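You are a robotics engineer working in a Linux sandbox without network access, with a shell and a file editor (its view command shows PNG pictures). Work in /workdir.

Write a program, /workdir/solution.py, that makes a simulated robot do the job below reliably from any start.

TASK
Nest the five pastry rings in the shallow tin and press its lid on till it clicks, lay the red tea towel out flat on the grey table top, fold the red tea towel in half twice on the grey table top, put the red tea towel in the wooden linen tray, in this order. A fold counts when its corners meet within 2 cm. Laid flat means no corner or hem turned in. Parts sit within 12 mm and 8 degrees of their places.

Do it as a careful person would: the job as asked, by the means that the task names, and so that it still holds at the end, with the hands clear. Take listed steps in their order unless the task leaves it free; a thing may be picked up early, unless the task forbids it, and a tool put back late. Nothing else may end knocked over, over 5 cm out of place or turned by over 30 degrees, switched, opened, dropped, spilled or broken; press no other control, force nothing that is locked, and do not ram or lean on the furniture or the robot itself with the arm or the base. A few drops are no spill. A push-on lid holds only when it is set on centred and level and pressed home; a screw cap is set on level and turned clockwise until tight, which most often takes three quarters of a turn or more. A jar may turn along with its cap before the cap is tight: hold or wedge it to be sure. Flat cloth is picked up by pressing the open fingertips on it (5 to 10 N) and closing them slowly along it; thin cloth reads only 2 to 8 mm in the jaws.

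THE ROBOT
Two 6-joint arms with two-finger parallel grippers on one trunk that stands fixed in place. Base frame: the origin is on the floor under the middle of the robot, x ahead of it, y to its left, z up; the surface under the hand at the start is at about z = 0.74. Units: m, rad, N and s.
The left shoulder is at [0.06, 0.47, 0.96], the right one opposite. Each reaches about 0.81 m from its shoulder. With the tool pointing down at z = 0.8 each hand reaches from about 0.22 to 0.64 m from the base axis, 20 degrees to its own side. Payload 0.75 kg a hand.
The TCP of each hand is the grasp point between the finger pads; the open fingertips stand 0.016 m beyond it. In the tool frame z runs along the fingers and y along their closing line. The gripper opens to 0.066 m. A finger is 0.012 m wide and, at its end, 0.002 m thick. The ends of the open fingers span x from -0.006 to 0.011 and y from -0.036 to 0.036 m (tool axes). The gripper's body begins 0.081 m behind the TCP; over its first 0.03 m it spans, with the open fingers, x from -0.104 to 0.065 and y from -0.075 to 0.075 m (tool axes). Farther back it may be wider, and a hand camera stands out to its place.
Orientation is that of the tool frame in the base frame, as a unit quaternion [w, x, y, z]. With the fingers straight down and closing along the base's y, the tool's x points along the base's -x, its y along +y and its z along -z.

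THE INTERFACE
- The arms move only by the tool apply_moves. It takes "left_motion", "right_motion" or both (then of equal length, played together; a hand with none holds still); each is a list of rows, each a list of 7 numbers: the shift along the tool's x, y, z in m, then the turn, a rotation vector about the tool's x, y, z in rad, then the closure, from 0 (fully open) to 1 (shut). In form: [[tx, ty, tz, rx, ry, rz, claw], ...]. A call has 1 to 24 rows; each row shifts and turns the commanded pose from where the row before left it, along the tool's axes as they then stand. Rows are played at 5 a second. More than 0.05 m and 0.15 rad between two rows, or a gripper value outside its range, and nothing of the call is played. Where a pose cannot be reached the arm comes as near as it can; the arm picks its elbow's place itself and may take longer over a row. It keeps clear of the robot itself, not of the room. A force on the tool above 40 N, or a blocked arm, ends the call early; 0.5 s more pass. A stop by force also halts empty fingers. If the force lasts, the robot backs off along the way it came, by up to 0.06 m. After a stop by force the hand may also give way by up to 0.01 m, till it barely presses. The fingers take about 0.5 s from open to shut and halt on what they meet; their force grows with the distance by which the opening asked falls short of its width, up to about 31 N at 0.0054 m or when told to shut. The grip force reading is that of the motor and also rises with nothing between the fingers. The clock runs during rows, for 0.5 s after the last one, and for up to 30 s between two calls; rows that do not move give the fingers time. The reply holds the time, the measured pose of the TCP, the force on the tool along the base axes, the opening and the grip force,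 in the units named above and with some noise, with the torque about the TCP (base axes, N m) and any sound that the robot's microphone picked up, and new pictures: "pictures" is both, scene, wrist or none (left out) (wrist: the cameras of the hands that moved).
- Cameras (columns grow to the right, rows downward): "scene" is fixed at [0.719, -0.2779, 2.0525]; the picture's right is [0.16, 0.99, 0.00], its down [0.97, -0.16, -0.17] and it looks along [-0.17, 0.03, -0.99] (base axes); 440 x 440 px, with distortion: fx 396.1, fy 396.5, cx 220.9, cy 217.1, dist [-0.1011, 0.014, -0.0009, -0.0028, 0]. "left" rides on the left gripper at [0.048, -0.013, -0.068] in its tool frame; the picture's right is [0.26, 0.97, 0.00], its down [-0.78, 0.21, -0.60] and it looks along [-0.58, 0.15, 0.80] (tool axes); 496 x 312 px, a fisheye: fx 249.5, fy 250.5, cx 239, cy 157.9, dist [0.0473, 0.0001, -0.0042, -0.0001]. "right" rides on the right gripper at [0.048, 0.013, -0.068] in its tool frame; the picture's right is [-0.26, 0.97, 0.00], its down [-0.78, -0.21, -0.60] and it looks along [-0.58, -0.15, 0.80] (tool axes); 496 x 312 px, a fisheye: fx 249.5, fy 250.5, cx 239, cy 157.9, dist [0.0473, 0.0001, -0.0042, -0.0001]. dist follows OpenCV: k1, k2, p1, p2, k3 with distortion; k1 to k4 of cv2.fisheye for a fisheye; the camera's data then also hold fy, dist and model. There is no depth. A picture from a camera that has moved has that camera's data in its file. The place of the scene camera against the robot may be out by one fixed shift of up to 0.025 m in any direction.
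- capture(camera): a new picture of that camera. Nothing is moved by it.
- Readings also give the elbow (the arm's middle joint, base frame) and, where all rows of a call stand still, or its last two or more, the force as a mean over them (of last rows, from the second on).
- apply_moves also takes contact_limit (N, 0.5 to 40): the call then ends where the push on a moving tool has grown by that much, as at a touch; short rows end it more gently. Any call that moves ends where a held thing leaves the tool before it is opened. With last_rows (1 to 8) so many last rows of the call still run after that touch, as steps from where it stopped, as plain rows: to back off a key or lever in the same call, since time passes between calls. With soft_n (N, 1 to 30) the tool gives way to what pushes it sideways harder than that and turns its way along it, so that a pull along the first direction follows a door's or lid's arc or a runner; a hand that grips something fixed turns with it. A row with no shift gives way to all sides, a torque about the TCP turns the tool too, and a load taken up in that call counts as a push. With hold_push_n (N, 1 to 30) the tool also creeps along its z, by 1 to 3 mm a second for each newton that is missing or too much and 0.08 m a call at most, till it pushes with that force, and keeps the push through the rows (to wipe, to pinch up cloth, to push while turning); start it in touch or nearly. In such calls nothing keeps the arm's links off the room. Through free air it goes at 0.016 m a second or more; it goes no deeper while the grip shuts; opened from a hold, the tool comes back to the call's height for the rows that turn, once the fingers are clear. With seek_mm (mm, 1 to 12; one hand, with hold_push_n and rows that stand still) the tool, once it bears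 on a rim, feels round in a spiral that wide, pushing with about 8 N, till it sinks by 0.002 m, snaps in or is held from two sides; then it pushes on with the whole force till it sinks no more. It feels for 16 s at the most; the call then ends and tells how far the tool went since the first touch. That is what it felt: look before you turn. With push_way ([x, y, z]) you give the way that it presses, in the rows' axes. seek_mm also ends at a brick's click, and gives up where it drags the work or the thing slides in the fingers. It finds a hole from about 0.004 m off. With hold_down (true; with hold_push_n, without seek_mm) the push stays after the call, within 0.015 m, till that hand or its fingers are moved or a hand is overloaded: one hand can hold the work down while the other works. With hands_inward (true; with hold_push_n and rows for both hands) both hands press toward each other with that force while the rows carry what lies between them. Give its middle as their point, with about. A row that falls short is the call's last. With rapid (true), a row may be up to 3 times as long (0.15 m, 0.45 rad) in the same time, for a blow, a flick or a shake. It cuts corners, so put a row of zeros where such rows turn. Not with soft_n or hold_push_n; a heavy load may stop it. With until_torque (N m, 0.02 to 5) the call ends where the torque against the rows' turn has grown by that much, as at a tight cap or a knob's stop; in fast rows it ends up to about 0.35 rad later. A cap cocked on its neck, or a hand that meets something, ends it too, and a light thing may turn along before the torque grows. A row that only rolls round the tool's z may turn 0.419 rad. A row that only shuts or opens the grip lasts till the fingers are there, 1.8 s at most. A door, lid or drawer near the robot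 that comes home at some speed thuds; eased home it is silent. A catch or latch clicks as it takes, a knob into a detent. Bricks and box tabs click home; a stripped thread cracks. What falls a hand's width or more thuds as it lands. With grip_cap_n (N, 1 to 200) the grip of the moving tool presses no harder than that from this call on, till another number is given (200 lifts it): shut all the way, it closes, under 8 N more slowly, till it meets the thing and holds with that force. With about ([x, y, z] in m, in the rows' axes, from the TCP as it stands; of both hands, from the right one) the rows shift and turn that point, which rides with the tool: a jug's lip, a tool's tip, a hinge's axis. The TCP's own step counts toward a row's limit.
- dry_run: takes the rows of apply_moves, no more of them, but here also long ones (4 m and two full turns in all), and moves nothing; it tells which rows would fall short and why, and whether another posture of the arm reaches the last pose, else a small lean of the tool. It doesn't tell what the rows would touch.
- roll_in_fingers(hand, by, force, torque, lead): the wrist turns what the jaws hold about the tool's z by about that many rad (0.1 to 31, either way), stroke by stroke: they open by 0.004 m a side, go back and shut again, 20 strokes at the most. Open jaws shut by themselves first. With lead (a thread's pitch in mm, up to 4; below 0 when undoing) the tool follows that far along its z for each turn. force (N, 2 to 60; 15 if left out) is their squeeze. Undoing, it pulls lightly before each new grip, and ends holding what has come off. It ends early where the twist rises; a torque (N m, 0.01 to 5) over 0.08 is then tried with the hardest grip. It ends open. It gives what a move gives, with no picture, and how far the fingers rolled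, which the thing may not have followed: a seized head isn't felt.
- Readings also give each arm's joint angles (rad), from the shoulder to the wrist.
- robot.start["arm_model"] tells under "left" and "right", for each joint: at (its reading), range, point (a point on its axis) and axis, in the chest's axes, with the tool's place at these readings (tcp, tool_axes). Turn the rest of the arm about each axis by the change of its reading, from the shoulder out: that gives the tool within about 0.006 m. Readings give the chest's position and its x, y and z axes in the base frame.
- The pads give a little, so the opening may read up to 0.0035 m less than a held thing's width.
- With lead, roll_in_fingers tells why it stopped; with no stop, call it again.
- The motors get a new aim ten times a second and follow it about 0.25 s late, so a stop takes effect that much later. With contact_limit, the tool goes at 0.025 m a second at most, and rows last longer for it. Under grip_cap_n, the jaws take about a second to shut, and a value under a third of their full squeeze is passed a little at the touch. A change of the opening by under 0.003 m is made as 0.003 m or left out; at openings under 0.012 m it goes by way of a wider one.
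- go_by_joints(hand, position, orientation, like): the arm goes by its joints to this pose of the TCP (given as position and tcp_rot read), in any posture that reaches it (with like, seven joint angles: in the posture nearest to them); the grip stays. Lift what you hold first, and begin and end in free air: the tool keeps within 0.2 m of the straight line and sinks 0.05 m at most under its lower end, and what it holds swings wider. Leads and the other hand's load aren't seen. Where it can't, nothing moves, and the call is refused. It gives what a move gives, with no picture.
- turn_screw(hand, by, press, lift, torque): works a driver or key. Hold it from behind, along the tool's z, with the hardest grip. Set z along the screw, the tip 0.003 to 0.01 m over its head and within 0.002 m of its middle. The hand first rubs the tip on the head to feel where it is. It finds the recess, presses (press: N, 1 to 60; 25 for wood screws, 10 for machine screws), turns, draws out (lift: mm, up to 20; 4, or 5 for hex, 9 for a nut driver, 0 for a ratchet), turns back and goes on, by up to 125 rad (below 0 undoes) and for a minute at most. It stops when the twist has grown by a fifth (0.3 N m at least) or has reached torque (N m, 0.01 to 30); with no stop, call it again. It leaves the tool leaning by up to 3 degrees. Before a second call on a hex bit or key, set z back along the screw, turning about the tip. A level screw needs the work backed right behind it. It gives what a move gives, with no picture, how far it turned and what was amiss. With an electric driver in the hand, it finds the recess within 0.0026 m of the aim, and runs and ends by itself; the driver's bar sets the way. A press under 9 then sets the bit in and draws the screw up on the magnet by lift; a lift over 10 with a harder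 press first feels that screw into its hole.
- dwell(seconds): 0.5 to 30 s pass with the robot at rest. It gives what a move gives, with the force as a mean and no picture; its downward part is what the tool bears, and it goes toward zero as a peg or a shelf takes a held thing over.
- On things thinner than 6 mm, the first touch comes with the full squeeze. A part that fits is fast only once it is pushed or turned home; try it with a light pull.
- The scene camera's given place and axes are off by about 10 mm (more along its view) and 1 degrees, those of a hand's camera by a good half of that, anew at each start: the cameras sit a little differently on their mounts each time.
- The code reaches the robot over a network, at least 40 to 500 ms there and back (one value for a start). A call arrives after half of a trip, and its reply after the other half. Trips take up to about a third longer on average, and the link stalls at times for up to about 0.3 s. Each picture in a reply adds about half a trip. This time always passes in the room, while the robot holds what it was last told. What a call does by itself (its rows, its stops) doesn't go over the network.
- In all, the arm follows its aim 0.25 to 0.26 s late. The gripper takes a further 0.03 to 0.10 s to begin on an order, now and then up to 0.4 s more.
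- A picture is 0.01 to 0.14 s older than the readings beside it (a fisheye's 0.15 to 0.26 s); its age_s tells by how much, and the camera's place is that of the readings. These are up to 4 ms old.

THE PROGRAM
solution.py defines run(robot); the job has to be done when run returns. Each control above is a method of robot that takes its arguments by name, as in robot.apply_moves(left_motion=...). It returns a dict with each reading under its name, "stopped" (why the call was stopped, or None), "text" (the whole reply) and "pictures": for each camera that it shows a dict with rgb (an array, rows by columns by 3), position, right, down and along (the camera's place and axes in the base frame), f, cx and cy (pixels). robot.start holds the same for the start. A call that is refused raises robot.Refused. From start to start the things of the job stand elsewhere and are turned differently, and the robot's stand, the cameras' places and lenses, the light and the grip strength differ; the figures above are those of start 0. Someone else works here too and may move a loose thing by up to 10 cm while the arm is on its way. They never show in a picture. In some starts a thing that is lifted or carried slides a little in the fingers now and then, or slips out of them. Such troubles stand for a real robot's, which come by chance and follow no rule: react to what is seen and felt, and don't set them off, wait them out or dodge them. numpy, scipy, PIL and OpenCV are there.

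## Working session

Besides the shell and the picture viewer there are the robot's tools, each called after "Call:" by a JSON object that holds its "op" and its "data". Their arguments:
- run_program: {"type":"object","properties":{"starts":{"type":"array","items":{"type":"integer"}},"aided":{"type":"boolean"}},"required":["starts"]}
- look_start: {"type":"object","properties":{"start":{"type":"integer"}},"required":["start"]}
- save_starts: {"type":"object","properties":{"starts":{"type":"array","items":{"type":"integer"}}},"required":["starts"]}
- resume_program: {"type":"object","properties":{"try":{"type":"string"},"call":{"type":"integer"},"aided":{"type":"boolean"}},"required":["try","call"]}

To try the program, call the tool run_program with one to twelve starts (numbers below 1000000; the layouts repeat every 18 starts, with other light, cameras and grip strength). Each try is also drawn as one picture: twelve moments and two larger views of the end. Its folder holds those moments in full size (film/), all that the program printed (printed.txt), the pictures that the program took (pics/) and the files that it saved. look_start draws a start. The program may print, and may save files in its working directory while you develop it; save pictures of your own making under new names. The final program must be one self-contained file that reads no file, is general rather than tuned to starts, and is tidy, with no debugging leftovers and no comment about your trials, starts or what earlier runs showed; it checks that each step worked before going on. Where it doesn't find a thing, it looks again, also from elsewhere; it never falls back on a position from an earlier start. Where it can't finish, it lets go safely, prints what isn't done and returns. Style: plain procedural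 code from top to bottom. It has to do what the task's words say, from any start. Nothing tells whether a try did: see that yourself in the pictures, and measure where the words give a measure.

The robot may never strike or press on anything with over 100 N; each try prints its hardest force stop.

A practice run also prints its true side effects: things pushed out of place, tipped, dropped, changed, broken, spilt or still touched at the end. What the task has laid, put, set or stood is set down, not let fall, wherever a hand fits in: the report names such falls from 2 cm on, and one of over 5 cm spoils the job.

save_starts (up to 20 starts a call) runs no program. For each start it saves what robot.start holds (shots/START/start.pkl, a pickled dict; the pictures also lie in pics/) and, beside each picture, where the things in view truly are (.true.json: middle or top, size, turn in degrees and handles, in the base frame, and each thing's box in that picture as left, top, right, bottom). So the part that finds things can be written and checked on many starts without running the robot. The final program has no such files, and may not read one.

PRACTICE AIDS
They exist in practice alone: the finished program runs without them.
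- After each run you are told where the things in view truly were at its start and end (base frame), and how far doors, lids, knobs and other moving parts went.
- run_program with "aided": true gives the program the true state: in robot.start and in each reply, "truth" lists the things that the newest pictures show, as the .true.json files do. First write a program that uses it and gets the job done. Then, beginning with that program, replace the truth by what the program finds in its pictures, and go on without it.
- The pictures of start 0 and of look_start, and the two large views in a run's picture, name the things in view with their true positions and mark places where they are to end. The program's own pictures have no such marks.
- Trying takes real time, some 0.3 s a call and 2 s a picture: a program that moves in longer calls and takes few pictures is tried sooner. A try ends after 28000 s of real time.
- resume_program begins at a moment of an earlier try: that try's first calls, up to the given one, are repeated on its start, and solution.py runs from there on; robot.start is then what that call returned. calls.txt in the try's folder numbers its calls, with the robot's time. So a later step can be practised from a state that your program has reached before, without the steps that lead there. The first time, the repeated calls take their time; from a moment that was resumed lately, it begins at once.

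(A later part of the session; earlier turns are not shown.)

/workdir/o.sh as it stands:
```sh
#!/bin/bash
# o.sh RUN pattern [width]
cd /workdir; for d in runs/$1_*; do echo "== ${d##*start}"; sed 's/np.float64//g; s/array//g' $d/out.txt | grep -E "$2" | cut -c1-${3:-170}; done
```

```bash
cd /workdir && cat t140.py; cat src/85_fold.py
```

```text
import sys,glob,pickle,re
from lib import *
# layers relative to D, in the quarter's frame (ahead = away from the spine, left = toward the crease)
for d in sorted(glob.glob('runs/%s_start*'%sys.argv[1])):
    st=pickle.load(open(d+'/state.pkl','rb')); P=st.get('pairs',[]); out=open(d+'/out.txt').read()
    ways=[(float(a),float(b)) for a,b in re.findall(r'\[([\d.]+)\] folded .*\] (\S+)',out)]
    t2=[p[1] for p in P if p[0]=='FOLD2']
    if not t2: continue
    print(d[5:])
    for tag,t,c,tp in P:
        if tag in sys.argv[2].split(',') and t>t2[0]-15:
            w=[w for w in ways if w[0]<=t+0.1][-1][1]
            a=w+90 if t<=t2[0] else w
            M=np.array([level(a),level(a+90),UP])
            print('  %-8s'%tag,'A %-15s B %-15s C %-15s'%tuple(mm(M@(c[k]-c[3])) for k in range(3)),'xy',round(1000*max(norm((p-q)[:2]) for p in c for q in c)),'D',mm(c[3]),'tip',mm(tp['right']))


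# ---------------------------------------------------------------- folding the towel and putting it away

LEAN = {'left': -25, 'right': 10}       # how far the fingertips swing outward as they lay a corner down


def take_over(starts, ends, ahead, marks, **options):
    """Take the held corners through marks (share of the way, height) from their starts toward their ends.
    The hands turn as the corners do."""
    reply = travel({h: [laying_pose(h, at_height(starts[h] + share * (ends[h] - starts[h]), TABLE + z), ahead, share)
                        for share, z in marks] for h in HANDS}, speed=0.12, **options)
    check_hold()
    return reply


def laying_pose(h, point, ahead, share=1.0):
    yaws = [ahead + S['facing'][h] + twist * SIDE[h] * share for twist in (90, 80, 70)]
    return leaning(h, point, yaws, ahead + 45 * SIDE[h], LEAN[h] * share, S['tilt'][h])


def within(h, corner, ahead, back, inward):
    """The point so far back from a far corner, and so far toward the other one."""
    return corner - back * level(ahead) - inward * level(ahead + 90 * SIDE[h])


def draw_in(length, roll):
    """Lift the held edge toward the robot until nearly half of the towel hangs; the hands roll to keep its hem up.
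    Returns the heading of the fold, where the hands are, where the far corners should be and the marks of the way there."""
    across = at_height(tips('left') - tips('right'), 0)
    ahead, middle, rise = heading(across) - 90, (tips('left') + tips('right')) / 2, 0.625 * length - 0.054
    back = middle - (min(tips(h)[0] for h in HANDS) - 0.215) * level(ahead)
    S['tilt'] = {h: roll - np.degrees(np.arcsin(tool(h)[1][2, 0])) for h in HANDS}
    marks = [at_height(middle + share * (back - middle), TABLE + z * rise) for share, z in ((0.5, 0.5), (1, 1), (1, 0.77))]
    travel({h: [laying_pose(h, place + SIDE[h] * (across / 2 + 0.002 * unit(across)), ahead, 0) for place in marks] for h in HANDS},
           speed=0.15)
    check_hold()
    pairs('drawn in'); mark('drawn in')  # dev
    starts = {h: tips(h) for h in HANDS}
    corners = {h: at_height(within(h, starts[h], ahead, -0.64 * length, -0.032), CLOTH_TOP) for h in HANDS}
    return ahead, starts, corners, [(0.25, 0.72 * rise), (0.5, 0.59 * rise), (0.78, 0.09), (0.94, 0.048)]


def set_down(ends, ahead, height):
    """The left hand lets its corner drop. The right one pins its corner, opens, combs it out and pats it flat."""
    out = {h: level(ahead + 45 * SIDE[h]) for h in HANDS}
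    settle_both({h: laying_pose(h, at_height(ends[h], TABLE + z), ahead) for h, z in zip(HANDS, (0.027, height + 0.009))},
                within=0.002, speed=0.06)
    pairs('over'); mark('over')  # dev
    work_jaws(['left'], [0.03] * 4)
    p, R = tool('left')
    travel({'left': [(p + 0.025 * out['left'] + 0.014 * UP, R), (p + 0.03 * out['left'] + 0.07 * UP, R)]}, speed=0.08)
    bear_down({'right': laying_pose('right', at_height(ends['right'], TABLE + height), ahead)}, 3)
    pairs('down'); mark('down'); print('pin off', mm(tips('right') - at_height(ends['right'], TABLE)))  # dev
    p, R = open_outward({'right': out['right']}, 0.036)['right']
    settle('right', p + 0.007 * UP, R, within=0.002, tries=2, speed=0.06)
    move('right', p + 0.007 * UP + 0.033 * out['right'], R, speed=0.05)
    bear_down({'right': (p + 0.033 * out['right'], R)}, 4)
    move('right', tool('right')[0] + 0.06 * UP, R)


def first_fold(corners):
    """Take the near edge of the flat towel over to the far one."""
    S['tag'] = 'fold 1'  # dev
    near = grip_corners({h: (corners[k], -45 * SIDE[h], 0) for k, h in enumerate(HANDS)}, {'left': -135, 'right': 135})
    end, side = match_print(S['close up']['right'], near['right'], 45, [(0, 0), (0, 0.5), (0.5, 0), (0.5, 0.5)], 0.01)[2]
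    S['stripes'] = end, 0.5 - side
    print('stripes', end, side); pairs('scraped 1'); mark('scraped 1')  # dev
    ahead, starts, far, marks = draw_in(TOWEL[0], 6)
    tails = {'left': (0.049, 0.0255), 'right': (0.045, 0.039)}
    reply = take_over(starts, {h: within(h, far[h], ahead, *tails[h]) for h in HANDS}, ahead, marks[:3], rest=2, pictures='wrist')
    keep('half over fold 1', [look(h, reply) for h in HANDS]); pairs('half over')  # dev
    fits = {h: match_print(look(h, reply), far[h], ahead - 135 * SIDE[h], [stripes], 0.04)
            for h, stripes in zip(HANDS, ((0.5 - end, 0.5 - side), (side, 0.5 - end)))}
    print('far corners', [('%.3f' % fits[h][0], mm(fits[h][1]), mm(fits[h][1] - far[h])) for h in HANDS])  # dev
    surer = min(HANDS, key=lambda h: fits[h][0])
    if abs(norm(fits['left'][1] - fits['right'][1]) - TOWEL[1]) < 0.025:
        far = {h: fits[h][1] for h in HANDS}
    else:
        far = {h: far[h] + fits[surer][1] - far[surer] for h in HANDS}
    ends = {h: within(h, far[h], ahead, *tails[h]) for h in HANDS}
    across = ends['left'] - ends['right']
    excess = max(0, norm(across) - norm(starts['left'] - starts['right']) - 0.002)
    ends = {h: ends[h] - SIDE[h] * excess / 2 * unit(across) for h in HANDS}
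    print('excess', mm(excess), 'span', mm(norm(across)))  # dev
    take_over(starts, ends, ahead, marks[3:])
    set_down(ends, ahead, 0.005)
    pairs('FOLD1'); mark('fold 1'); S['tag'] = 'after 1'  # dev
    see_corners({h: (far[h], ahead - 135 * SIDE[h], 0) for h in HANDS})  # dev
    return (far['left'] + far['right']) / 2 - TOWEL[0] / 4 * level(ahead), ahead


def find_folded(guess, ahead):
    """The middle of the folded towel, the heading of its edges that lies nearest to ahead, and its size."""
    rest_hand('left')
    views = table_views([(guess[0] + 0.05, guess[1] + 0.03, 20), (guess[0] - 0.05, guess[1] - 0.03, 0)], 0.33)
    keep('folded', views)  # dev
    outline = towel_outline(chart(views, guess - 0.26, guess + 0.26, TABLE + 0.008, 0.002))
    (x, y), size, angle = cv2.minAreaRect((1000 * outline[:, :2]).astype(np.float32))
    quarter = round((ahead - angle) / 90)
    size = np.array(size)[::-1 if quarter % 2 else 1] / 1000
    print('folded', round(x), round(y), size, angle + 90 * quarter)  # dev
    return np.array([x / 1000, y / 1000, CLOTH_TOP]), angle + 90 * quarter, size


def turn_folded(middle, ahead, goal, way, radius):
    """Turn the folded towel on the table until it has its middle at the goal and its heading ahead has become way."""
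    for _ in range(3):
        turn_on_table(middle, goal, 1.08 * (way - ahead), radius)
        middle, found, size = find_folded(goal, way)
        ahead = found if size[0] < size[1] else found + 90 * np.sign(ahead - way)
        pairs('turned')  # dev
        if abs(ahead - way) < 12 and norm(middle - goal) < 0.035:
            return middle, ahead, size
    raise Trouble('the folded towel could not be turned')


def second_fold(middle, ahead):
    """Turn the doubled towel so that its right edge is near, and take that over to the far one."""
    S['tag'] = 'fold 2'  # dev
    middle, across, size = turn_folded(middle, ahead, np.array([0.45, S['lane'] + 0.045, CLOTH_TOP]), -82, 0.105)
    mark('turned')  # dev
    ahead = across + 90
    grip_corners({h: (middle - size[1] / 2 * level(ahead) - SIDE[h] * size[0] / 2 * level(across) + 0.005 * UP * (h == 'left'),
                      ahead - 45 * SIDE[h], -30) for h in HANDS}, {'left': -135, 'right': -45})
    pairs('scraped 2'); mark('scraped 2')  # dev
    ahead, starts, far, marks = draw_in(TOWEL[1], 0)
    reply = take_over(starts, {h: within(h, far[h], ahead, 0.033, 0.032) for h in HANDS}, ahead, marks[:2], rest=2, pictures='wrist')
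    view, guess = look('right', reply), far['right'] + 0.003 * UP
    keep('half over fold 2', [look(h, reply) for h in HANDS]); pairs('half over')  # dev
    outer = corner_in(view, guess, ahead + 135, guess[2])[0]
    upper = match_print(view, outer, ahead + 135, [S['stripes']], 0.015)[1]
    print('far corner 2', mm(outer), 'from guess', mm(outer - guess), 'upper', mm(upper - outer))  # dev
    corner = (outer + upper) / 2
    shift = within('right', corner, ahead, 0.027, 0.029) - starts['right']
    ends = {h: starts[h] + shift for h in HANDS}
    take_over(starts, ends, ahead, marks[2:])
    set_down(ends, ahead, 0.008)
    stack('FOLD2'); mark('fold 2'); S['tag'] = 'after 2'  # dev
    see_corners({'right': (corner, ahead + 135, 0)})  # dev
    return at_height(within('right', corner, ahead, TOWEL[1] / 4, TOWEL[0] / 4), CLOTH_TOP), ahead


def restore_tray():
    """Draw the tray back by as much as it was drawn aside. Returns it."""
    tray = find_tray()
    home = tray[0][1] + S['drawn']
    for _ in range(3):
        if abs(S['drawn']) < 0.015:
            break
        draw_tray(tray, S['drawn'])
        tray = find_tray()
        S['drawn'] = home - tray[0][1]
    return tray


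def in_tray(tray):
    """Whether the towel lies within the tray's walls."""
    views = table_views([(tray[0][0], tray[0][1] + 0.04, 0), (tray[0][0] - 0.04, tray[0][1] + 0.1, 25)], 0.33)
    keep('tray', views[:1])  # dev
    outline = towel_outline(chart(views, tray[0] - 0.4, tray[0] + 0.4, TABLE + 0.015, 0.002))
    print('in tray by', mm(np.percentile(inside(tray, outline), [0, 1])))  # dev
    return np.percentile(inside(tray, outline), 1) > 0.0


def put_away(middle, ahead):
    """Turn the towel's spine to the tray, draw the tray back, and take the towel over its wall by the spine."""
    h, width = 'right', 0.058
    width = (0.042, 0.032)[S['variant']]  # dev
    rest_hand('left')
    yaw = (find_tray()[1] + 90) % 180 - 90
    middle, inward, size = turn_folded(middle, ahead, np.array([0.41, S['lane'] + 0.05, CLOTH_TOP]), yaw + 90, 0.095)
    stack('spun'); mark('spun')  # dev
    tray = restore_tray()
    yaw = (tray[1] + 90) % 180 - 90
    end = tray[0] - 0.072 * level(yaw + 90)
    for _ in range(4):
        middle, inward, size = find_folded(middle, inward)
        if not scrape({h: pinching_pose(h, middle - (size[0] / 2 + 0.004 - width / 2) * level(inward), inward, -90)},
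                      {h: level(inward)}, width):
            release([h])
            width = 0.058  # dev
            continue
        stack('gripped'); mark('gripped'); snap('gripped', h)  # dev
        start = tips(h)
        length = (start - end) @ level(yaw + 90)
        marks = [(min(0.3, length - 0.02), 0.035, 0), (min(0.24, length - 0.04), 0.07, 15), (0.165, 0.07, 25),
                 (0.12, 0.04, 25), (0.07, 0.03, 20), (0, 0.022, 5)]
        print('variant', S['variant'], 'length', length)  # dev
        travel({h: [leaning(h, at_height(end + short / length * (start - end), TABLE + z), [yaw], yaw - 90, lean)
                    for short, z, lean in marks if short < length or not short]}, speed=0.1)
        stack('laid')  # dev
        work_jaws([h], [0.05] * 4)
        travel({h: [(tool(h)[0] + 0.08 * UP, tool(h)[1])]}, speed=0.1)
        stack('TRAY'); mark('in tray')  # dev
        if in_tray(tray):
            return
        middle = (middle + tray[0] * [1, 1, 0] + CLOTH_TOP * UP) / 2
    raise Trouble('the folded towel would not go into the tray')
```

```bash
cd /workdir && cat src/70_cloth.py
```

```text
# ---------------------------------------------------------------- seeing the towel

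TOWEL = np.array([0.51, 0.35])
CHECK = 0.039               # one red and one white stripe of its print
CLOTH_TOP = TABLE + 0.003


def cloth_pixels(view, points, step):
    """For points of a level plane: whether this picture shows them, and whether it shows the towel there."""
    uv = project(view, points)
    t, light = sample(view['tint'], uv), np.exp(sample(view['shade'], uv)[..., 1]) - 25
    redness = cv2.GaussianBlur(t[..., 0] + 0.6 * t[..., 1], (0, 0), 0.0008 / step)
    seen = sample(view['free'], uv) > 0.99
    red = cv2.morphologyEx(((redness > 0.33) & seen & (t[..., 1] > -0.45)).astype(np.uint8), cv2.MORPH_OPEN, disc(1))
    near = seen & (cv2.dilate(red, disc(int(0.022 / step))) > 0)
    grey = near & (np.abs(redness) < 0.04)
    table = np.percentile(light[grey], 60) if grey.any() else 0
    pale = near & (redness > 0.05) & (t[..., 1] > -0.17) & (light > 1.06 * table)
    cloth = cv2.morphologyEx(((red > 0) | pale).astype(np.uint8), cv2.MORPH_CLOSE, disc(int(0.004 / step)))
    cloth = cv2.morphologyEx(ndimage.binary_fill_holes(cloth).astype(np.uint8), cv2.MORPH_OPEN, disc(int(0.002 / step)))
    dark = cv2.dilate(((light < 0.45 * table) & (cloth == 0)).astype(np.uint8), disc(2))
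    return seen & (dark == 0), cloth


def chart(views, low, high, z=CLOTH_TOP, step=0.001):
    """A map of a level plane: 1 on the towel, 0 off it and 0.5 where no picture tells."""
    points = plane(low, high, z, step)
    total, weights = 0.5e-9, 1e-9
    for view in views:
        seen, cloth = cloth_pixels(view, points, step)
        ray = view['place'] - points
        weight = seen * (ray[..., 2] / norm(ray) ** 3) ** 2
        total, weights = total + weight * cloth, weights + weight
    return dict(points=points, step=step, cloth=(total / weights).astype(np.float32))


def on_chart(plan, points):
    return sample(plan['cloth'], ((points[..., :2] - plan['points'][0, 0, :2]) / plan['step'])[..., ::-1], 0.5)


def find_corner(plan, guess, inward, radius=0.04):
    """The towel's corner near this place that opens about this way: its tip, its middle heading and a score."""
    plan = dict(plan, cloth=cv2.GaussianBlur(plan['cloth'], (0, 0), 0.0015 / plan['step']))
    along = np.arange(0.004, 0.05, 0.003)[:, None]

    def score(tip, first, last):
        total = 0
        for way, side in ((first, 90), (last, -90)):
            hem = tip[..., None, :] + along * level(way)
            for offset in (0.003, 0.012, -0.003, -0.012):
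                total = total + np.sign(offset) * on_chart(plan, hem + offset * level(way + side)).mean(-1) / 4
        return total

    tips = plane(guess - radius, guess + radius, plan['points'][0, 0, 2], 0.003).reshape(-1, 3)
    ways = inward + np.arange(-48, 49, 8)
    scores = np.array([score(tips, way - 45, way + 45) for way in ways])
    i, j = np.unravel_index(scores.argmax(), scores.shape)
    start = np.r_[1000 * tips[j, :2], ways[i] - 45, ways[i] + 45]
    fit = minimize(lambda x: 2e-4 * (x[3] - x[2] - 90) ** 2 - score(at_height(x / 1000, 0), x[2], x[3]), start,
                   method='Nelder-Mead', options=dict(initial_simplex=np.r_[[start], start + 3 * np.eye(4)], xatol=0.1))
    keep_chart(plan, [(at_height(fit.x / 1000, tips[0, 2]), fit.x[2:].mean(), -fit.fun)])  # dev
    return at_height(fit.x / 1000, tips[0, 2]), fit.x[2:].mean(), -fit.fun


def match_print(view, guess, inward, choices, radius):
    """The corner whose checks fit the picture best: its misfit, its tip and its first stripes.
    choices: for both hems, anticlockwise, whether the first stripe along the other one is red (0) or white (0.5)."""
    step, size = 0.001, 0.06
    points = plane(guess - radius - size, guess + radius + size + step / 2, guess[2], step)
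    pixels = project(view, points)
    seen = (sample(view['free'], pixels) > 0.99).astype(np.float32)
    red = np.clip(sample(view['tint'][..., 0] + 0.6 * view['tint'][..., 1], pixels) / 0.5, 0, 1.4)
    patch = plane((-size, -size), (size + step / 2,) * 2, 0, step)
    best = (np.inf,)
    for way in inward + np.arange(-12, 13, 3):
        u, v = (patch @ level(way + side) for side in (-45, 45))
        window = ((np.minimum(u, v) > -0.015) & (np.maximum(u, 0) + np.maximum(v, 0) < size) & (norm(patch) < size))
        for stripes in choices:
            a, b = ((w / CHECK + first) % 1 < 0.5 for w, first in zip((u, v), stripes))
            model = (0.2 + 0.8 * (a | b) + 0.4 * (a & b)) * (np.minimum(u, v) > 0)
            model = cv2.GaussianBlur(model.astype(np.float32), (0, 0), 1)
            misfit = sum(cv2.matchTemplate(seen * image, window.astype(np.float32) * kernel, cv2.TM_CCORR)
                         for image, kernel in ((red ** 2 - 0.15, 1), (red, -2 * model), (1, model ** 2)))
            misfit = 0.15 + misfit / window.sum()
            i, j = np.unravel_index(misfit.argmin(), misfit.shape)
            if misfit[i, j] < best[0]:
                best = (misfit[i, j], points[i + len(patch) // 2, j + len(patch) // 2], stripes)
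    return best


def towel_outline(plan):
    """The points of the largest patch of towel on a map."""
    labels, count = ndimage.label(plan['cloth'] > 0.6)
    sizes = np.bincount(labels.ravel())[1:]
    if not count or sizes.max() * plan['step'] ** 2 < 0.01:
        raise Trouble('the towel was not found')
    return plan['points'][labels == 1 + sizes.argmax()]


def outermost(points, way):
    return points[np.argmax(points @ level(way))]


def blunt(outline, inward, step):
    """Whether the corner that opens this way is cut off, as it is with its tip tucked under."""
    depths = [outline @ level(inward + turn) for turn in (-20, -10, 0, 10, 20)]
    return max(np.sum(depth < depth.min() + 0.012) for depth in depths) * step ** 2 > 0.00061


def find_back(views):
    """How far ahead the table top is clear: up to the first shadow and edge that run across it."""
    points = plane((0.66, -0.32), (0.86, 0.04), TABLE, 0.002)
    shade = mosaic(views, points, lambda view: view['shade'][..., 2])
    edges = np.median(np.abs(shade[4:] - shade[:-4]) * (shade[4:] * shade[:-4] > 0), axis=1)
    return points[2 + np.argmax(np.r_[edges[:-1] > 0.045, True]), 0, 0] + 0.018


# ---------------------------------------------------------------- handling cloth

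PAD = np.array([PAD_X, 0.0, TIP])       # the middle between the fingertips, in the tool's axes
REST = {'left': (np.array([0.30, 0.24, 0.97]), hand_axes(-40)), 'right': (np.array([0.30, -0.40, 0.97]), hand_axes(20))}


def tips(h):
    p, R = tool(h)
    return p + R @ PAD


def posed(point, R):
    """The tool pose with the fingertips at this point."""
    return point - R @ PAD, R


def leaning(h, point, yaws, toward, lean, tilt=0):
    """The tool pose with the fingertips at this point and swung toward a heading, in the first of the yaws that suits.
    Across that, the hand has as nearly this tilt as the arm allows."""
    R = rot(np.radians(lean) * np.cross(level(toward), UP))
    return handiest(h, [(abs(more) / 20 + abs(yaw - yaws[0]) / 8, posed(point, R @ hand_axes(yaw, tilt + more)), [])
                        for more in range(-40, 50, 5) for yaw in yaws])


def reaching(h, point, yaw, room=0.1):
    """The tool pose with the fingertips at this point and this heading, leaning no more than the joints' room needs."""
    outward, best = level(heading(point - shoulder(h))), (-np.inf, None)
    near = norm((point - shoulder(h))[:2]) < 0.6 and point[0] < 0.3
    for tilt in np.radians(np.arange(0, 112, 2)):
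        z = np.sin(tilt) * (level(180) if near and point[2] < 0.9 else outward) - np.cos(tilt) * UP
        y = unit(np.cross(level(yaw), z))
        R = np.array([np.cross(y, z), y, z]).T
        best = max(best, (slack(h, point - R @ PAD, R), (point - R @ PAD, R)), key=lambda choice: choice[0])
        if best[0] > room:
            break
    return best[1]


def rest_hand(h):
    fly(h, REST[h], 0.9, claw=0)


def overhead_pose(h, point, distance, yaw):
    """A pose from which the hand's camera sees a point as nearly from straight above as the arm allows."""
    choices = []
    for turn in (0, -20, 20, -40, 40):
        for tilt in range(-25, 41, 5):
            R = hand_axes(yaw + turn, tilt)
            choices.append((abs(turn) / 40 + (tilt + 25) / 20, (viewing(h, point, R, distance), R), []))
    return handiest(h, choices)


def look_from(poses):
    reply = fly_both(poses, 0.83, claw=0, rest=3, pictures='wrist')
    return {h: look(h, reply) for h in poses}


def corner_in(view, guess, inward, z=CLOTH_TOP):
    S['charted'] = view  # dev
    return find_corner(chart([view], guess - 0.11, guess + 0.11, z), guess, inward)


def see_corners(guesses):
    """Each hand looks closely at a corner, given as (place, heading inward, heading of the hand)."""
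    S['close up'] = look_from({h: overhead_pose(h, place + 0.02 * level(inward), 0.19, yaw)
                               for h, (place, inward, yaw) in guesses.items()})
    keep(S.get('tag'), S['close up'].values())  # dev
    return {h: corner_in(S['close up'][h], place, inward, place[2]) for h, (place, inward, _) in guesses.items()}


def bear_down(poses, force):
    """Lower the aims below these poses until each tool bears so many newtons more than in free air.
    The soft joints would let the fingertips slide away from the shoulder, so the aims also come in."""
    aims, lowering = {h: p.copy() for h, (p, R) in poses.items()}, list(poses)
    for _ in range(10):
        travel({h: [(aims[h], poses[h][1])] for h in lowering}, speed=0.07)
        for h in list(lowering):
            missing = min(force + 3.5 - S['reading'][h + '_contact_force'][2], 8)
            outward = at_height(aims[h] - shoulder(h), 0)
            step = -missing * (0.0006 * unit(outward) + (0.0002 + 0.003 * outward @ outward) * UP)
            if missing >= 1.5 and h not in S['adrift']:
                aims[h] = aims[h] + step - 0.6 * at_height(tips(h) - poses[h][0] - poses[h][1] @ PAD, 0)
                continue
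            lowering.remove(h)
            if missing < -7:
                print('backing off', h, missing)  # dev
                aims[h] = aims[h] + step / 2
                play({h: [(S['command'][h][0] + step / 2, S['command'][h][1])]})
        if not lowering:
            break
    return aims


def slide(strokes, force=5):
    """Press the shut fingertips on the cloth and draw it along the table, each hand from a start to an end."""
    ways = {h: [reaching(h, start + t * (end - start), 0) for t in (0.0, 0.5, 1.0)] for h, (start, end) in strokes.items()}
    fly_both({h: (way[0][0] + 0.03 * UP, way[0][1]) for h, way in ways.items()}, 0.81, claw=1)
    aims = bear_down({h: way[0] for h, way in ways.items()}, force)
    travel({h: [(p + aims[h] - way[0][0], R) for p, R in way[1:]] for h, way in ways.items()}, speed=0.08)
    travel({h: [(tool(h)[0] + 0.04 * UP, tool(h)[1])] for h in ways})


def work_jaws(hands, widths):
    """Take the fingers through these openings, one a row. The hands stir a little so that no row waits."""
    stirs = [0.001 * (k % 2) * UP for k in range(len(widths))][::-1]
    play({h: [(S['command'][h][0] + stir, S['command'][h][1]) for stir in stirs] for h in hands},
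         {h: [claw_for(w) for w in widths] for h in hands})


def squeeze(hands):
    """Fingers that halt early on cloth are opened a little and shut again until they hold it firmly."""
    for _ in range(3):
        weak = [h for h in hands if S['reading'][h + '_grip_force'] < 14]
        if not weak:
            break
        work_jaws(weak, [max(0.0035, *(gap(h) + 0.0005 for h in weak))] * 2)
        work_jaws(weak, [0.0] * 2)


def has_cloth(h):
    return 0.0008 < gap(h) < 0.012


def pinching_pose(h, point, inward, side):
    """The fingertips round this point, closing along a heading; the hand leans along the ridge if it has to."""
    choices = []
    for tilt in range(-40, 46, 5):
        p, R = posed(point, hand_axes(inward + side, tilt))
        choices.append((abs(tilt) / 20, (p, R), [p - 0.012 * UP, p - [0.02, 0, 0]]))
    return handiest(h, choices)


def fingertips(h, inward):
    """The ends of the outer and the inner finger."""
    across = tool(h)[1][:, 1] * np.sign(tool(h)[1][:, 1] @ inward) * (gap(h) / 2 + 0.001)
    return tips(h) - across, tips(h) + across


def rocked(pose, inward, angle):
    """A pose turned about its fingertips; a positive angle lowers the outer finger."""
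    R = rot(angle * np.cross(inward, UP)) @ pose[1]
    return pose[0] + (pose[1] - R) @ PAD, R


def set_fingers(poses, inward, width, force):
    """Press the open fingertips down so that both bear. Returns by how much the inner one stands higher."""
    def rock(angles):
        play({h: [rocked(S['command'][h], inward[h], angle)] for h, angle in angles.items()})
        return {h: np.array(fingertips(h, inward[h]))[:, 2] for h in poses}

    fly_both({h: (p + 0.045 * UP, R) for h, (p, R) in poses.items()}, 0.81, claw=claw_for(width))
    settle_both({h: (p + 0.025 * UP, R) for h, (p, R) in poses.items()})
    bear_down(poses, force)
    on_outer = rock({h: 0.06 for h in poses})
    heights = rock({h: -0.12 for h in poses})
    steps = {h: heights[h][1] - on_outer[h][0] for h in poses}
    for _ in range(4):
        misses = {h: (steps[h] + 0.0002 + heights[h][0] - heights[h][1]) / (width + 0.002) for h in poses}
        if max(np.abs(list(misses.values()))) < 0.005:
            break
        heights = rock(misses)
    return steps


def scrape(poses, inward, width):
    """Pinch up all layers at an edge: the inner finger pins them, the outer one pushes their hems along the table.
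    Returns whether every hand holds cloth."""
    steps = set_fingers(poses, inward, width, 7)
    pins = {h: fingertips(h, inward[h])[1] for h in poses}
    start, lead = dict(S['command']), {h: 0.003 * inward[h] for h in poses}
    widths = np.linspace(width, 0.012, 11)
    for first in (1, 6):
        paths = {}
        for h in poses:
            step = np.clip(steps[h], 0.0, 0.005)
            paths[h] = [rocked((start[h][0] + lead[h] + inward[h] * (width - w) / 2, start[h][1]), inward[h],
                               step / (max(w, 0.016) + 0.002) - step / (width + 0.002)) for w in widths[first:first + 5]]
            paths[h].append((paths[h][-1][0] - 0.001 * UP, paths[h][-1][1]))
        if 'force' in str(play(paths, {h: [claw_for(w) for w in widths[first - 1:first + 5]] for h in poses})['stopped']):
            return False
        for h in poses:
            lead[h] = lead[h] + 0.7 * ((pins[h] - fingertips(h, inward[h])[1]) @ inward[h]) * inward[h]
    play({h: [path[-2], path[-1]] for h, path in paths.items()}, {h: [1, 1] for h in poses})
    squeeze(poses)
    S['adrift'].clear()
    travel({h: [posed(tips(h) + 0.025 * UP, R)] for h, (p, R) in poses.items()}, speed=0.08)
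    print('scraped', mm(list(steps.values())), [(h, gap(h), S['reading'][h + '_grip_force']) for h in poses])  # dev
    return all(has_cloth(h) for h in poses)


def grip_corners(guesses, facing):
    """Both hands pinch up a near corner across its diagonal. Returns the corners as they lay."""
    width = 0.054
    for nearest in (0.232, 0.222, 0.215, 0.215, 0.215, 0.215):
        found = see_corners(guesses)
        print('corners', S.get('tag'), seen(found)); pairs(S.get('tag'))  # dev
        corners = {h: at_height(found[h][0], CLOTH_TOP) for h in HANDS}
        ways = {h: np.clip(found[h][1], guesses[h][1] - 20, guesses[h][1] + 20) for h in HANDS}
        guesses = {h: (at_height(corners[h], guesses[h][0][2]), *guesses[h][1:]) for h in HANDS}
        too_near = {h: corners[h] + 0.05 * level(ways[h]) for h in HANDS if corners[h][0] < nearest}
        if min(score for _, _, score in found.values()) < 0.45:
            continue
        if too_near:
            slide({h: (start, start + [0.255 - corners[h][0], 0, 0]) for h, start in too_near.items()})
        elif scrape({h: pinching_pose(h, corners[h] + (width / 2 - 0.004) * level(ways[h]), ways[h], facing[h] + 45 * SIDE[h])
                     for h in HANDS}, {h: level(ways[h]) for h in HANDS}, width):
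            S['facing'] = facing
            return corners
        else:
            release()
    raise Trouble('a corner of the towel could not be pinched up')


def turn_on_table(middle, goal, turn, radius):
    """Two fingertips press the folded towel and turn it (degrees) while its middle slides to a goal."""
    def pose(h, t):
        across = 105 + (t - 0.5) * turn
        place = at_height(middle + [1 - (1 - t) ** 2, t ** 3, 0] * (goal - middle), CLOTH_TOP)
        return reaching(h, place + SIDE[h] * (radius + min(0.002, 0.01 * t)) * level(across), across - 100 + 20 * SIDE[h])

    fly_both({h: (pose(h, 0)[0] + 0.04 * UP, pose(h, 0)[1]) for h in HANDS}, 0.81, claw=1)
    stages = np.linspace(0, 1, int(abs(turn) / 35) + 2)
    for first, last in zip(stages, stages[1:]):
        ways = {h: [pose(h, t) for t in np.linspace(first, last, 5)] for h in HANDS}
        aims = bear_down({h: way[0] for h, way in ways.items()}, 6)
        travel({h: [(p + aims[h] - way[0][0], R) for p, R in way[1:]] for h, way in ways.items()}, speed=0.08)
    travel({h: [(tool(h)[0] + 0.04 * UP, tool(h)[1])] for h in HANDS})


def holding_poses(marks, half, room):
    """Poses of both hands that hold an edge, for marks (x, y, z and the heading across the edge) of its middle."""
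    return {h: [reaching(h, np.array(middle) + half * level(ahead + 90 * SIDE[h]), ahead + S['facing'][h], room)
                for *middle, ahead in marks] for h in HANDS}


def check_hold():
    if not all(has_cloth(h) for h in HANDS):
        raise Slip('the towel slipped out of the fingers')


def carry(marks, half, room=0.1, **options):
    """Take the edge that both hands hold through these marks, the hands ending twice half apart."""
    across = tips('left') - tips('right')
    marks = np.array([[*(tips('left') + tips('right')) / 2, heading(across) - 90], *marks])
    dense = np.concatenate([np.linspace(a, b, int(max(norm(b[:3] - a[:3]) / 0.04, abs(b[3] - a[3]) / 15)) + 2)[1:]
                            for a, b in zip(marks, marks[1:])])
    travel(holding_poses(dense, half, room), **{'speed': 0.2, **options})
    check_hold()


def sweep(marks, half, room):
    """Take the held edge through these marks quickly, one a row."""
    paths = {}
    for h, poses in holding_poses(marks, half, room).items():
        q = [read_joints(h)] + [joints_for(h, *pose) for pose in poses]
        paths[h] = [forward(h, b + friction_lead(h, b, (b - a) / 0.01)) for a, b in zip(q, q[1:])]
    play(paths, rapid=True)


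def open_outward(outward, width):
    """Open the jaws by the outer fingers alone while the inner ones stay. Returns the poses that this leads to."""
    across = {h: tool(h)[1][:, 1] * np.sign(tool(h)[1][:, 1] @ way) for h, way in outward.items()}
    ends = {h: (tool(h)[0] + width / 2 * across[h], tool(h)[1]) for h in outward}
    widths = np.linspace(0, width, 6)[1:]
    play({h: [(S['command'][h][0] + w / 2 * across[h], S['command'][h][1]) for w in widths] for h in outward},
         {h: [claw_for(w) for w in (*widths[1:], width)] for h in outward})
    return ends


def release(hands=HANDS):
    jaws({h: 0.05 for h in hands}, rows=3)
    travel({h: [(tool(h)[0] + 0.08 * UP, tool(h)[1])] for h in hands}, speed=0.12)


def put_cloth_down():
    """Lower whatever cloth the hands still hold to the table, toward the robot, and let it go."""
    for h in filter(has_cloth, HANDS):
        place = tips(h)
        low = np.array([max(0.27, place[0] - place[2] + TABLE), place[1], TABLE + 0.045])
        travel({h: routes({h: tool(h)}, {h: reaching(h, low, S['facing'][h])})[h]}, speed=0.15)
    release()
```

```bash
cd /workdir && sed -i "s|    st=pickle.load(open(d+'/state.pkl','rb'));|    if not os.path.exists(d+'/state.pkl'): continue\n    st=pickle.load(open(d+'/state.pkl','rb'));|" t140.py; python3 t140.py 127 'scraped 2,over,FOLD2,spun,gripped,laid,TRAY' | cut -c1-110; ./o.sh 127 'in tray by|variant|scraped \[.\] ' 120
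```

```text
127_start61
  FOLD2    A [2, 7, 2]       B [15, 6, 6]      C [13, 8, 7]      xy 16 D [472, -223, 741] tip [501, -206, 805]
  spun     A [1, 7, 2]       B [14, 8, 6]      C [11, 8, 7]      xy 17 D [539, 12, 741] tip [349, -83, 969]
  gripped  A [1, 7, 2]       B [15, 8, 6]      C [12, 8, 8]      xy 17 D [538, 7, 741] tip [431, -134, 764]
  laid     A [-4, 5, 2]      B [4, 5, 8]       C [5, 3, 10]      xy 9 D [538, -379, 747] tip [439, -533, 758]
  TRAY     A [-4, 5, 2]      B [4, 5, 7]       C [4, 2, 9]       xy 9 D [538, -379, 747] tip [439, -531, 834]
127_start62
  FOLD2    A [6, 9, 6]       B [8, 12, 9]      C [10, 13, 9]     xy 17 D [490, -211, 741] tip [517, -194, 805]
  spun     A [5, 9, 5]       B [7, 12, 8]      C [6, 11, 9]      xy 14 D [559, 0, 741] tip [330, -54, 974]
  gripped  A [5, 9, 6]       B [7, 11, 9]      C [6, 11, 10]     xy 13 D [559, -3, 741] tip [413, -103, 765]
  laid     A [-4, 6, 6]      B [-2, 10, 12]    C [-13, 6, 9]     xy 15 D [537, -340, 747] tip [411, -492, 759]
  TRAY     A [-4, 6, 6]      B [-2, 10, 12]    C [-13, 6, 9]     xy 14 D [537, -340, 747] tip [407, -489, 835]
127_start64
  FOLD2    A [0, 4, 2]       B [3, 0, 12]      C [4, 11, 6]      xy 11 D [497, -237, 741] tip [507, -231, 804]
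  spun     A [0, 4, 2]       B [5, -2, 11]     C [2, 7, 7]       xy 9 D [569, -25, 741] tip [350, -94, 972]
  gripped  A [0, 4, 2]       B [4, -1, 12]     C [2, 7, 7]       xy 8 D [568, -27, 741] tip [418, -135, 763]
  laid     A [-2, 3, 2]      B [0, -1, 12]     C [-8, 3, 6]      xy 9 D [565, -349, 747] tip [433, -494, 758]
  TRAY     A [-2, 3, 2]      B [0, -2, 12]     C [-8, 3, 6]      xy 10 D [565, -349, 747] tip [431, -493, 832]
127_start65
  FOLD2    A [3, -2, 6]      B [6, -6, 9]      C [-1, 2, 15]     xy 11 D [510, -239, 741] tip [534, -240, 807]
  spun     A [3, -2, 7]      B [6, -3, 11]     C [-2, 2, 14]     xy 10 D [525, -1, 741] tip [350, -104, 973]
  gripped  A [4, -3, 8]      B [6, -4, 11]     C [-2, 3, 14]     xy 11 D [523, 6, 741] tip [412, -145, 766]
  laid     A [-2, -4, 8]     B [1, -3, 10]     C [-10, 0, 15]    xy 12 D [545, -367, 747] tip [450, -545, 759]
  TRAY     A [-2, -4, 7]     B [1, -3, 9]      C [-10, 0, 15]    xy 12 D [545, -367, 747] tip [449, -543, 836]
127_start67
  FOLD2    A [-1, 6, 5]      B [12, 9, 5]      C [6, 10, 7]      xy 15 D [471, -214, 741] tip [491, -202, 807]
  spun     A [-1, 6, 6]      B [11, 11, 6]     C [3, 6, 11]      xy 16 D [539, 40, 741] tip [351, -74, 971]
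  gripped  A [1, 7, 5]       B [12, 10, 6]     C [-10, 2, 11]    xy 23 D [545, 33, 741] tip [424, -100, 772]
  laid     A [-3, 8, 4]      B [5, 12, 6]      C [-14, -1, 5]    xy 23 D [561, -338, 747] tip [458, -502, 763]
  TRAY     A [-4, 8, 4]      B [4, 13, 6]      C [-17, -2, 4]    xy 26 D [562, -337, 747] tip [456, -500, 844]
127_start69
  FOLD2    A [0, 7, 3]       B [8, 8, 5]       C [2, -4, 3]      xy 13 D [492, -192, 741] tip [508, -212, 803]
  spun     A [-1, 7, 3]      B [8, 9, 5]       C [2, -4, 3]      xy 14 D [546, -17, 741] tip [349, -92, 974]
  gripped  A [-1, 7, 3]      B [8, 9, 6]       C [1, -4, 3]      xy 15 D [546, -15, 741] tip [399, -146, 767]
  laid     A [-4, 1, 2]      B [4, 8, 12]      C [-5, -16, 0]    xy 26 D [557, -341, 747] tip [427, -501, 763]
  TRAY     A [-4, 1, 2]      B [4, 8, 12]      C [-5, -16, 0]    xy 26 D [557, -341, 747] tip [425, -500, 840]
127_start70
  FOLD2    A [-1, 7, 8]      B [2, 9, 9]       C [0, 14, 9]      xy 14 D [475, -235, 741] tip [492, -219, 807]
  spun     A [0, 6, 8]       B [3, 9, 9]       C [-1, 10, 10]    xy 10 D [519, 30, 741] tip [349, -95, 974]
  gripped  A [0, 6, 8]       B [3, 10, 9]      C [-13, 15, 11]   xy 20 D [510, 40, 741] tip [445, -137, 765]
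  laid     A [-4, 7, 8]      B [2, 9, 8]       C [-28, 18, 9]    xy 33 D [584, -282, 747] tip [488, -464, 760]
  TRAY     A [-4, 7, 7]      B [2, 9, 8]       C [-28, 18, 9]    xy 33 D [584, -282, 747] tip [487, -466, 839]
127_start71
  FOLD2    A [-2, 3, 4]      B [24, 8, 0]      C [13, 8, 12]     xy 26 D [487, -230, 741] tip [499, -220, 811]
  spun     A [-1, 3, 4]      B [27, 8, 0]      C [16, 6, 12]     xy 28 D [565, 2, 741] tip [354, -91, 971]
  gripped  A [-1, 3, 4]      B [27, 9, 0]      C [6, 2, 12]      xy 28 D [567, 0, 741] tip [439, -137, 767]
  laid     A [-3, 3, 4]      B [28, 1, 0]      C [-6, -2, 8]     xy 34 D [544, -304, 747] tip [400, -445, 760]
  TRAY     A [-3, 3, 4]      B [28, 1, 0]      C [-5, -2, 8]     xy 33 D [544, -304, 747] tip [398, -443, 838]
127_start72
  FOLD2    A [-3, 7, 8]      B [7, 6, 10]      C [-1, 10, 11]    xy 10 D [488, -303, 741] tip [502, -293, 808]
  spun     A [-3, 7, 8]      B [6, 7, 11]      C [-2, 10, 12]    xy 10 D [557, -71, 741] tip [352, -161, 973]
  gripped  A [-3, 7, 8]      B [6, 7, 10]      C [-3, 10, 11]    xy 10 D [556, -75, 741] tip [417, -195, 764]
  laid     A [-9, 5, 7]      B [-1, 10, 7]     C [-16, 17, 8]    xy 23 D [520, -394, 747] tip [395, -550, 759]
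  TRAY     A [-9, 5, 7]      B [-2, 11, 7]     C [-17, 16, 8]    xy 23 D [521, -394, 747] tip [393, -549, 836]
== 61
[771.5] scraped [3] [('right', 0.005, 23.6)]
[771.5] variant 1 length 0.40151784944468694
[788.5] in tray by [32, 37]
== 62
[914.8] scraped [3] [('right', 0.011, 17.9)]
[914.8] variant 0 length 0.38719797982706117
[934.7] in tray by [20, 29]
== 63
== 64
[750.2] scraped [3] [('right', 0.0097, 27.9)]
[750.2] variant 0 length 0.34953794969313606
[766.4] in tray by [15, 27]
== 65
[784.5] scraped [2] [('right', 0.0018, 29.8)]
[784.5] variant 1 length 0.4039371411111129
[802.1] in tray by [20, 28]
== 66
== 67
[752.6] scraped [2] [('right', 0.0, 23.5)]
[786.6] scraped [3] [('right', 0.0043, 5.1)]
[786.6] variant 1 length 0.4081521364088368
[804.6] in tray by [22, 32]
== 68
== 69
[817.2] scraped [2] [('right', 0.0019, 33.4)]
[817.2] variant 1 length 0.34586190160505886
[835.1] in tray by [16, 23]
== 70
[735.5] scraped [2] [('right', 0.002, 30.8)]
[735.5] variant 0 length 0.32998811140293594
[751.2] in tray by [15, 21]
== 71
[901.4] scraped [2] [('right', 0.002, 28.2)]
[901.4] variant 1 length 0.310766450956327
[921.6] in tray by [5, 12]
== 72
[1071.6] scraped [3] [('right', 0.0079, 19.0)]
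[1071.6] variant 0 length 0.35985664605016476
[1089.6] in tray by [32, 36]
```

```bash
cd /workdir && python3 pt.py 5 0.7 'gripped:right,tray:right' 127 2>&1 | tail -3; cat pt.py | head -30
```

```text
    P=pickle.load(open(d+'/state.pkl','rb'))['pics']
                  ~~~~^^^^^^^^^^^^^^^^^^^^^
FileNotFoundError: [Errno 2] No such file or directory: 'runs/127_start63/state.pkl'
import sys,glob,pickle
from viz import *
# pt.py cols scale 'tag[:hand],tag..' RUN...   (turned upright, last of each tag and hand)
cols=int(sys.argv[1]); sc=float(sys.argv[2]); ims=[]
for r in sys.argv[4:]:
  for d in sorted(glob.glob('runs/%s*'%r)):
    P=pickle.load(open(d+'/state.pkl','rb'))['pics']
    for t in sys.argv[3].split(','):
        tag,_,hand=t.partition(':'); m=[p for p in P if p.get('tag')==tag and p['hand'].startswith(hand)]
        im=m[-1]['rgb'][:312,:,::-1] if m else np.zeros((312,496,3),np.uint8)
        ims.append(text(cv2.resize(np.ascontiguousarray(im[::-1,::-1]),None,fx=sc,fy=sc,interpolation=cv2.INTER_AREA if sc<1 else cv2.INTER_CUBIC),'%s %s'%(d[5:].replace('_start','/'),t)))
grid(ims,cols)
```

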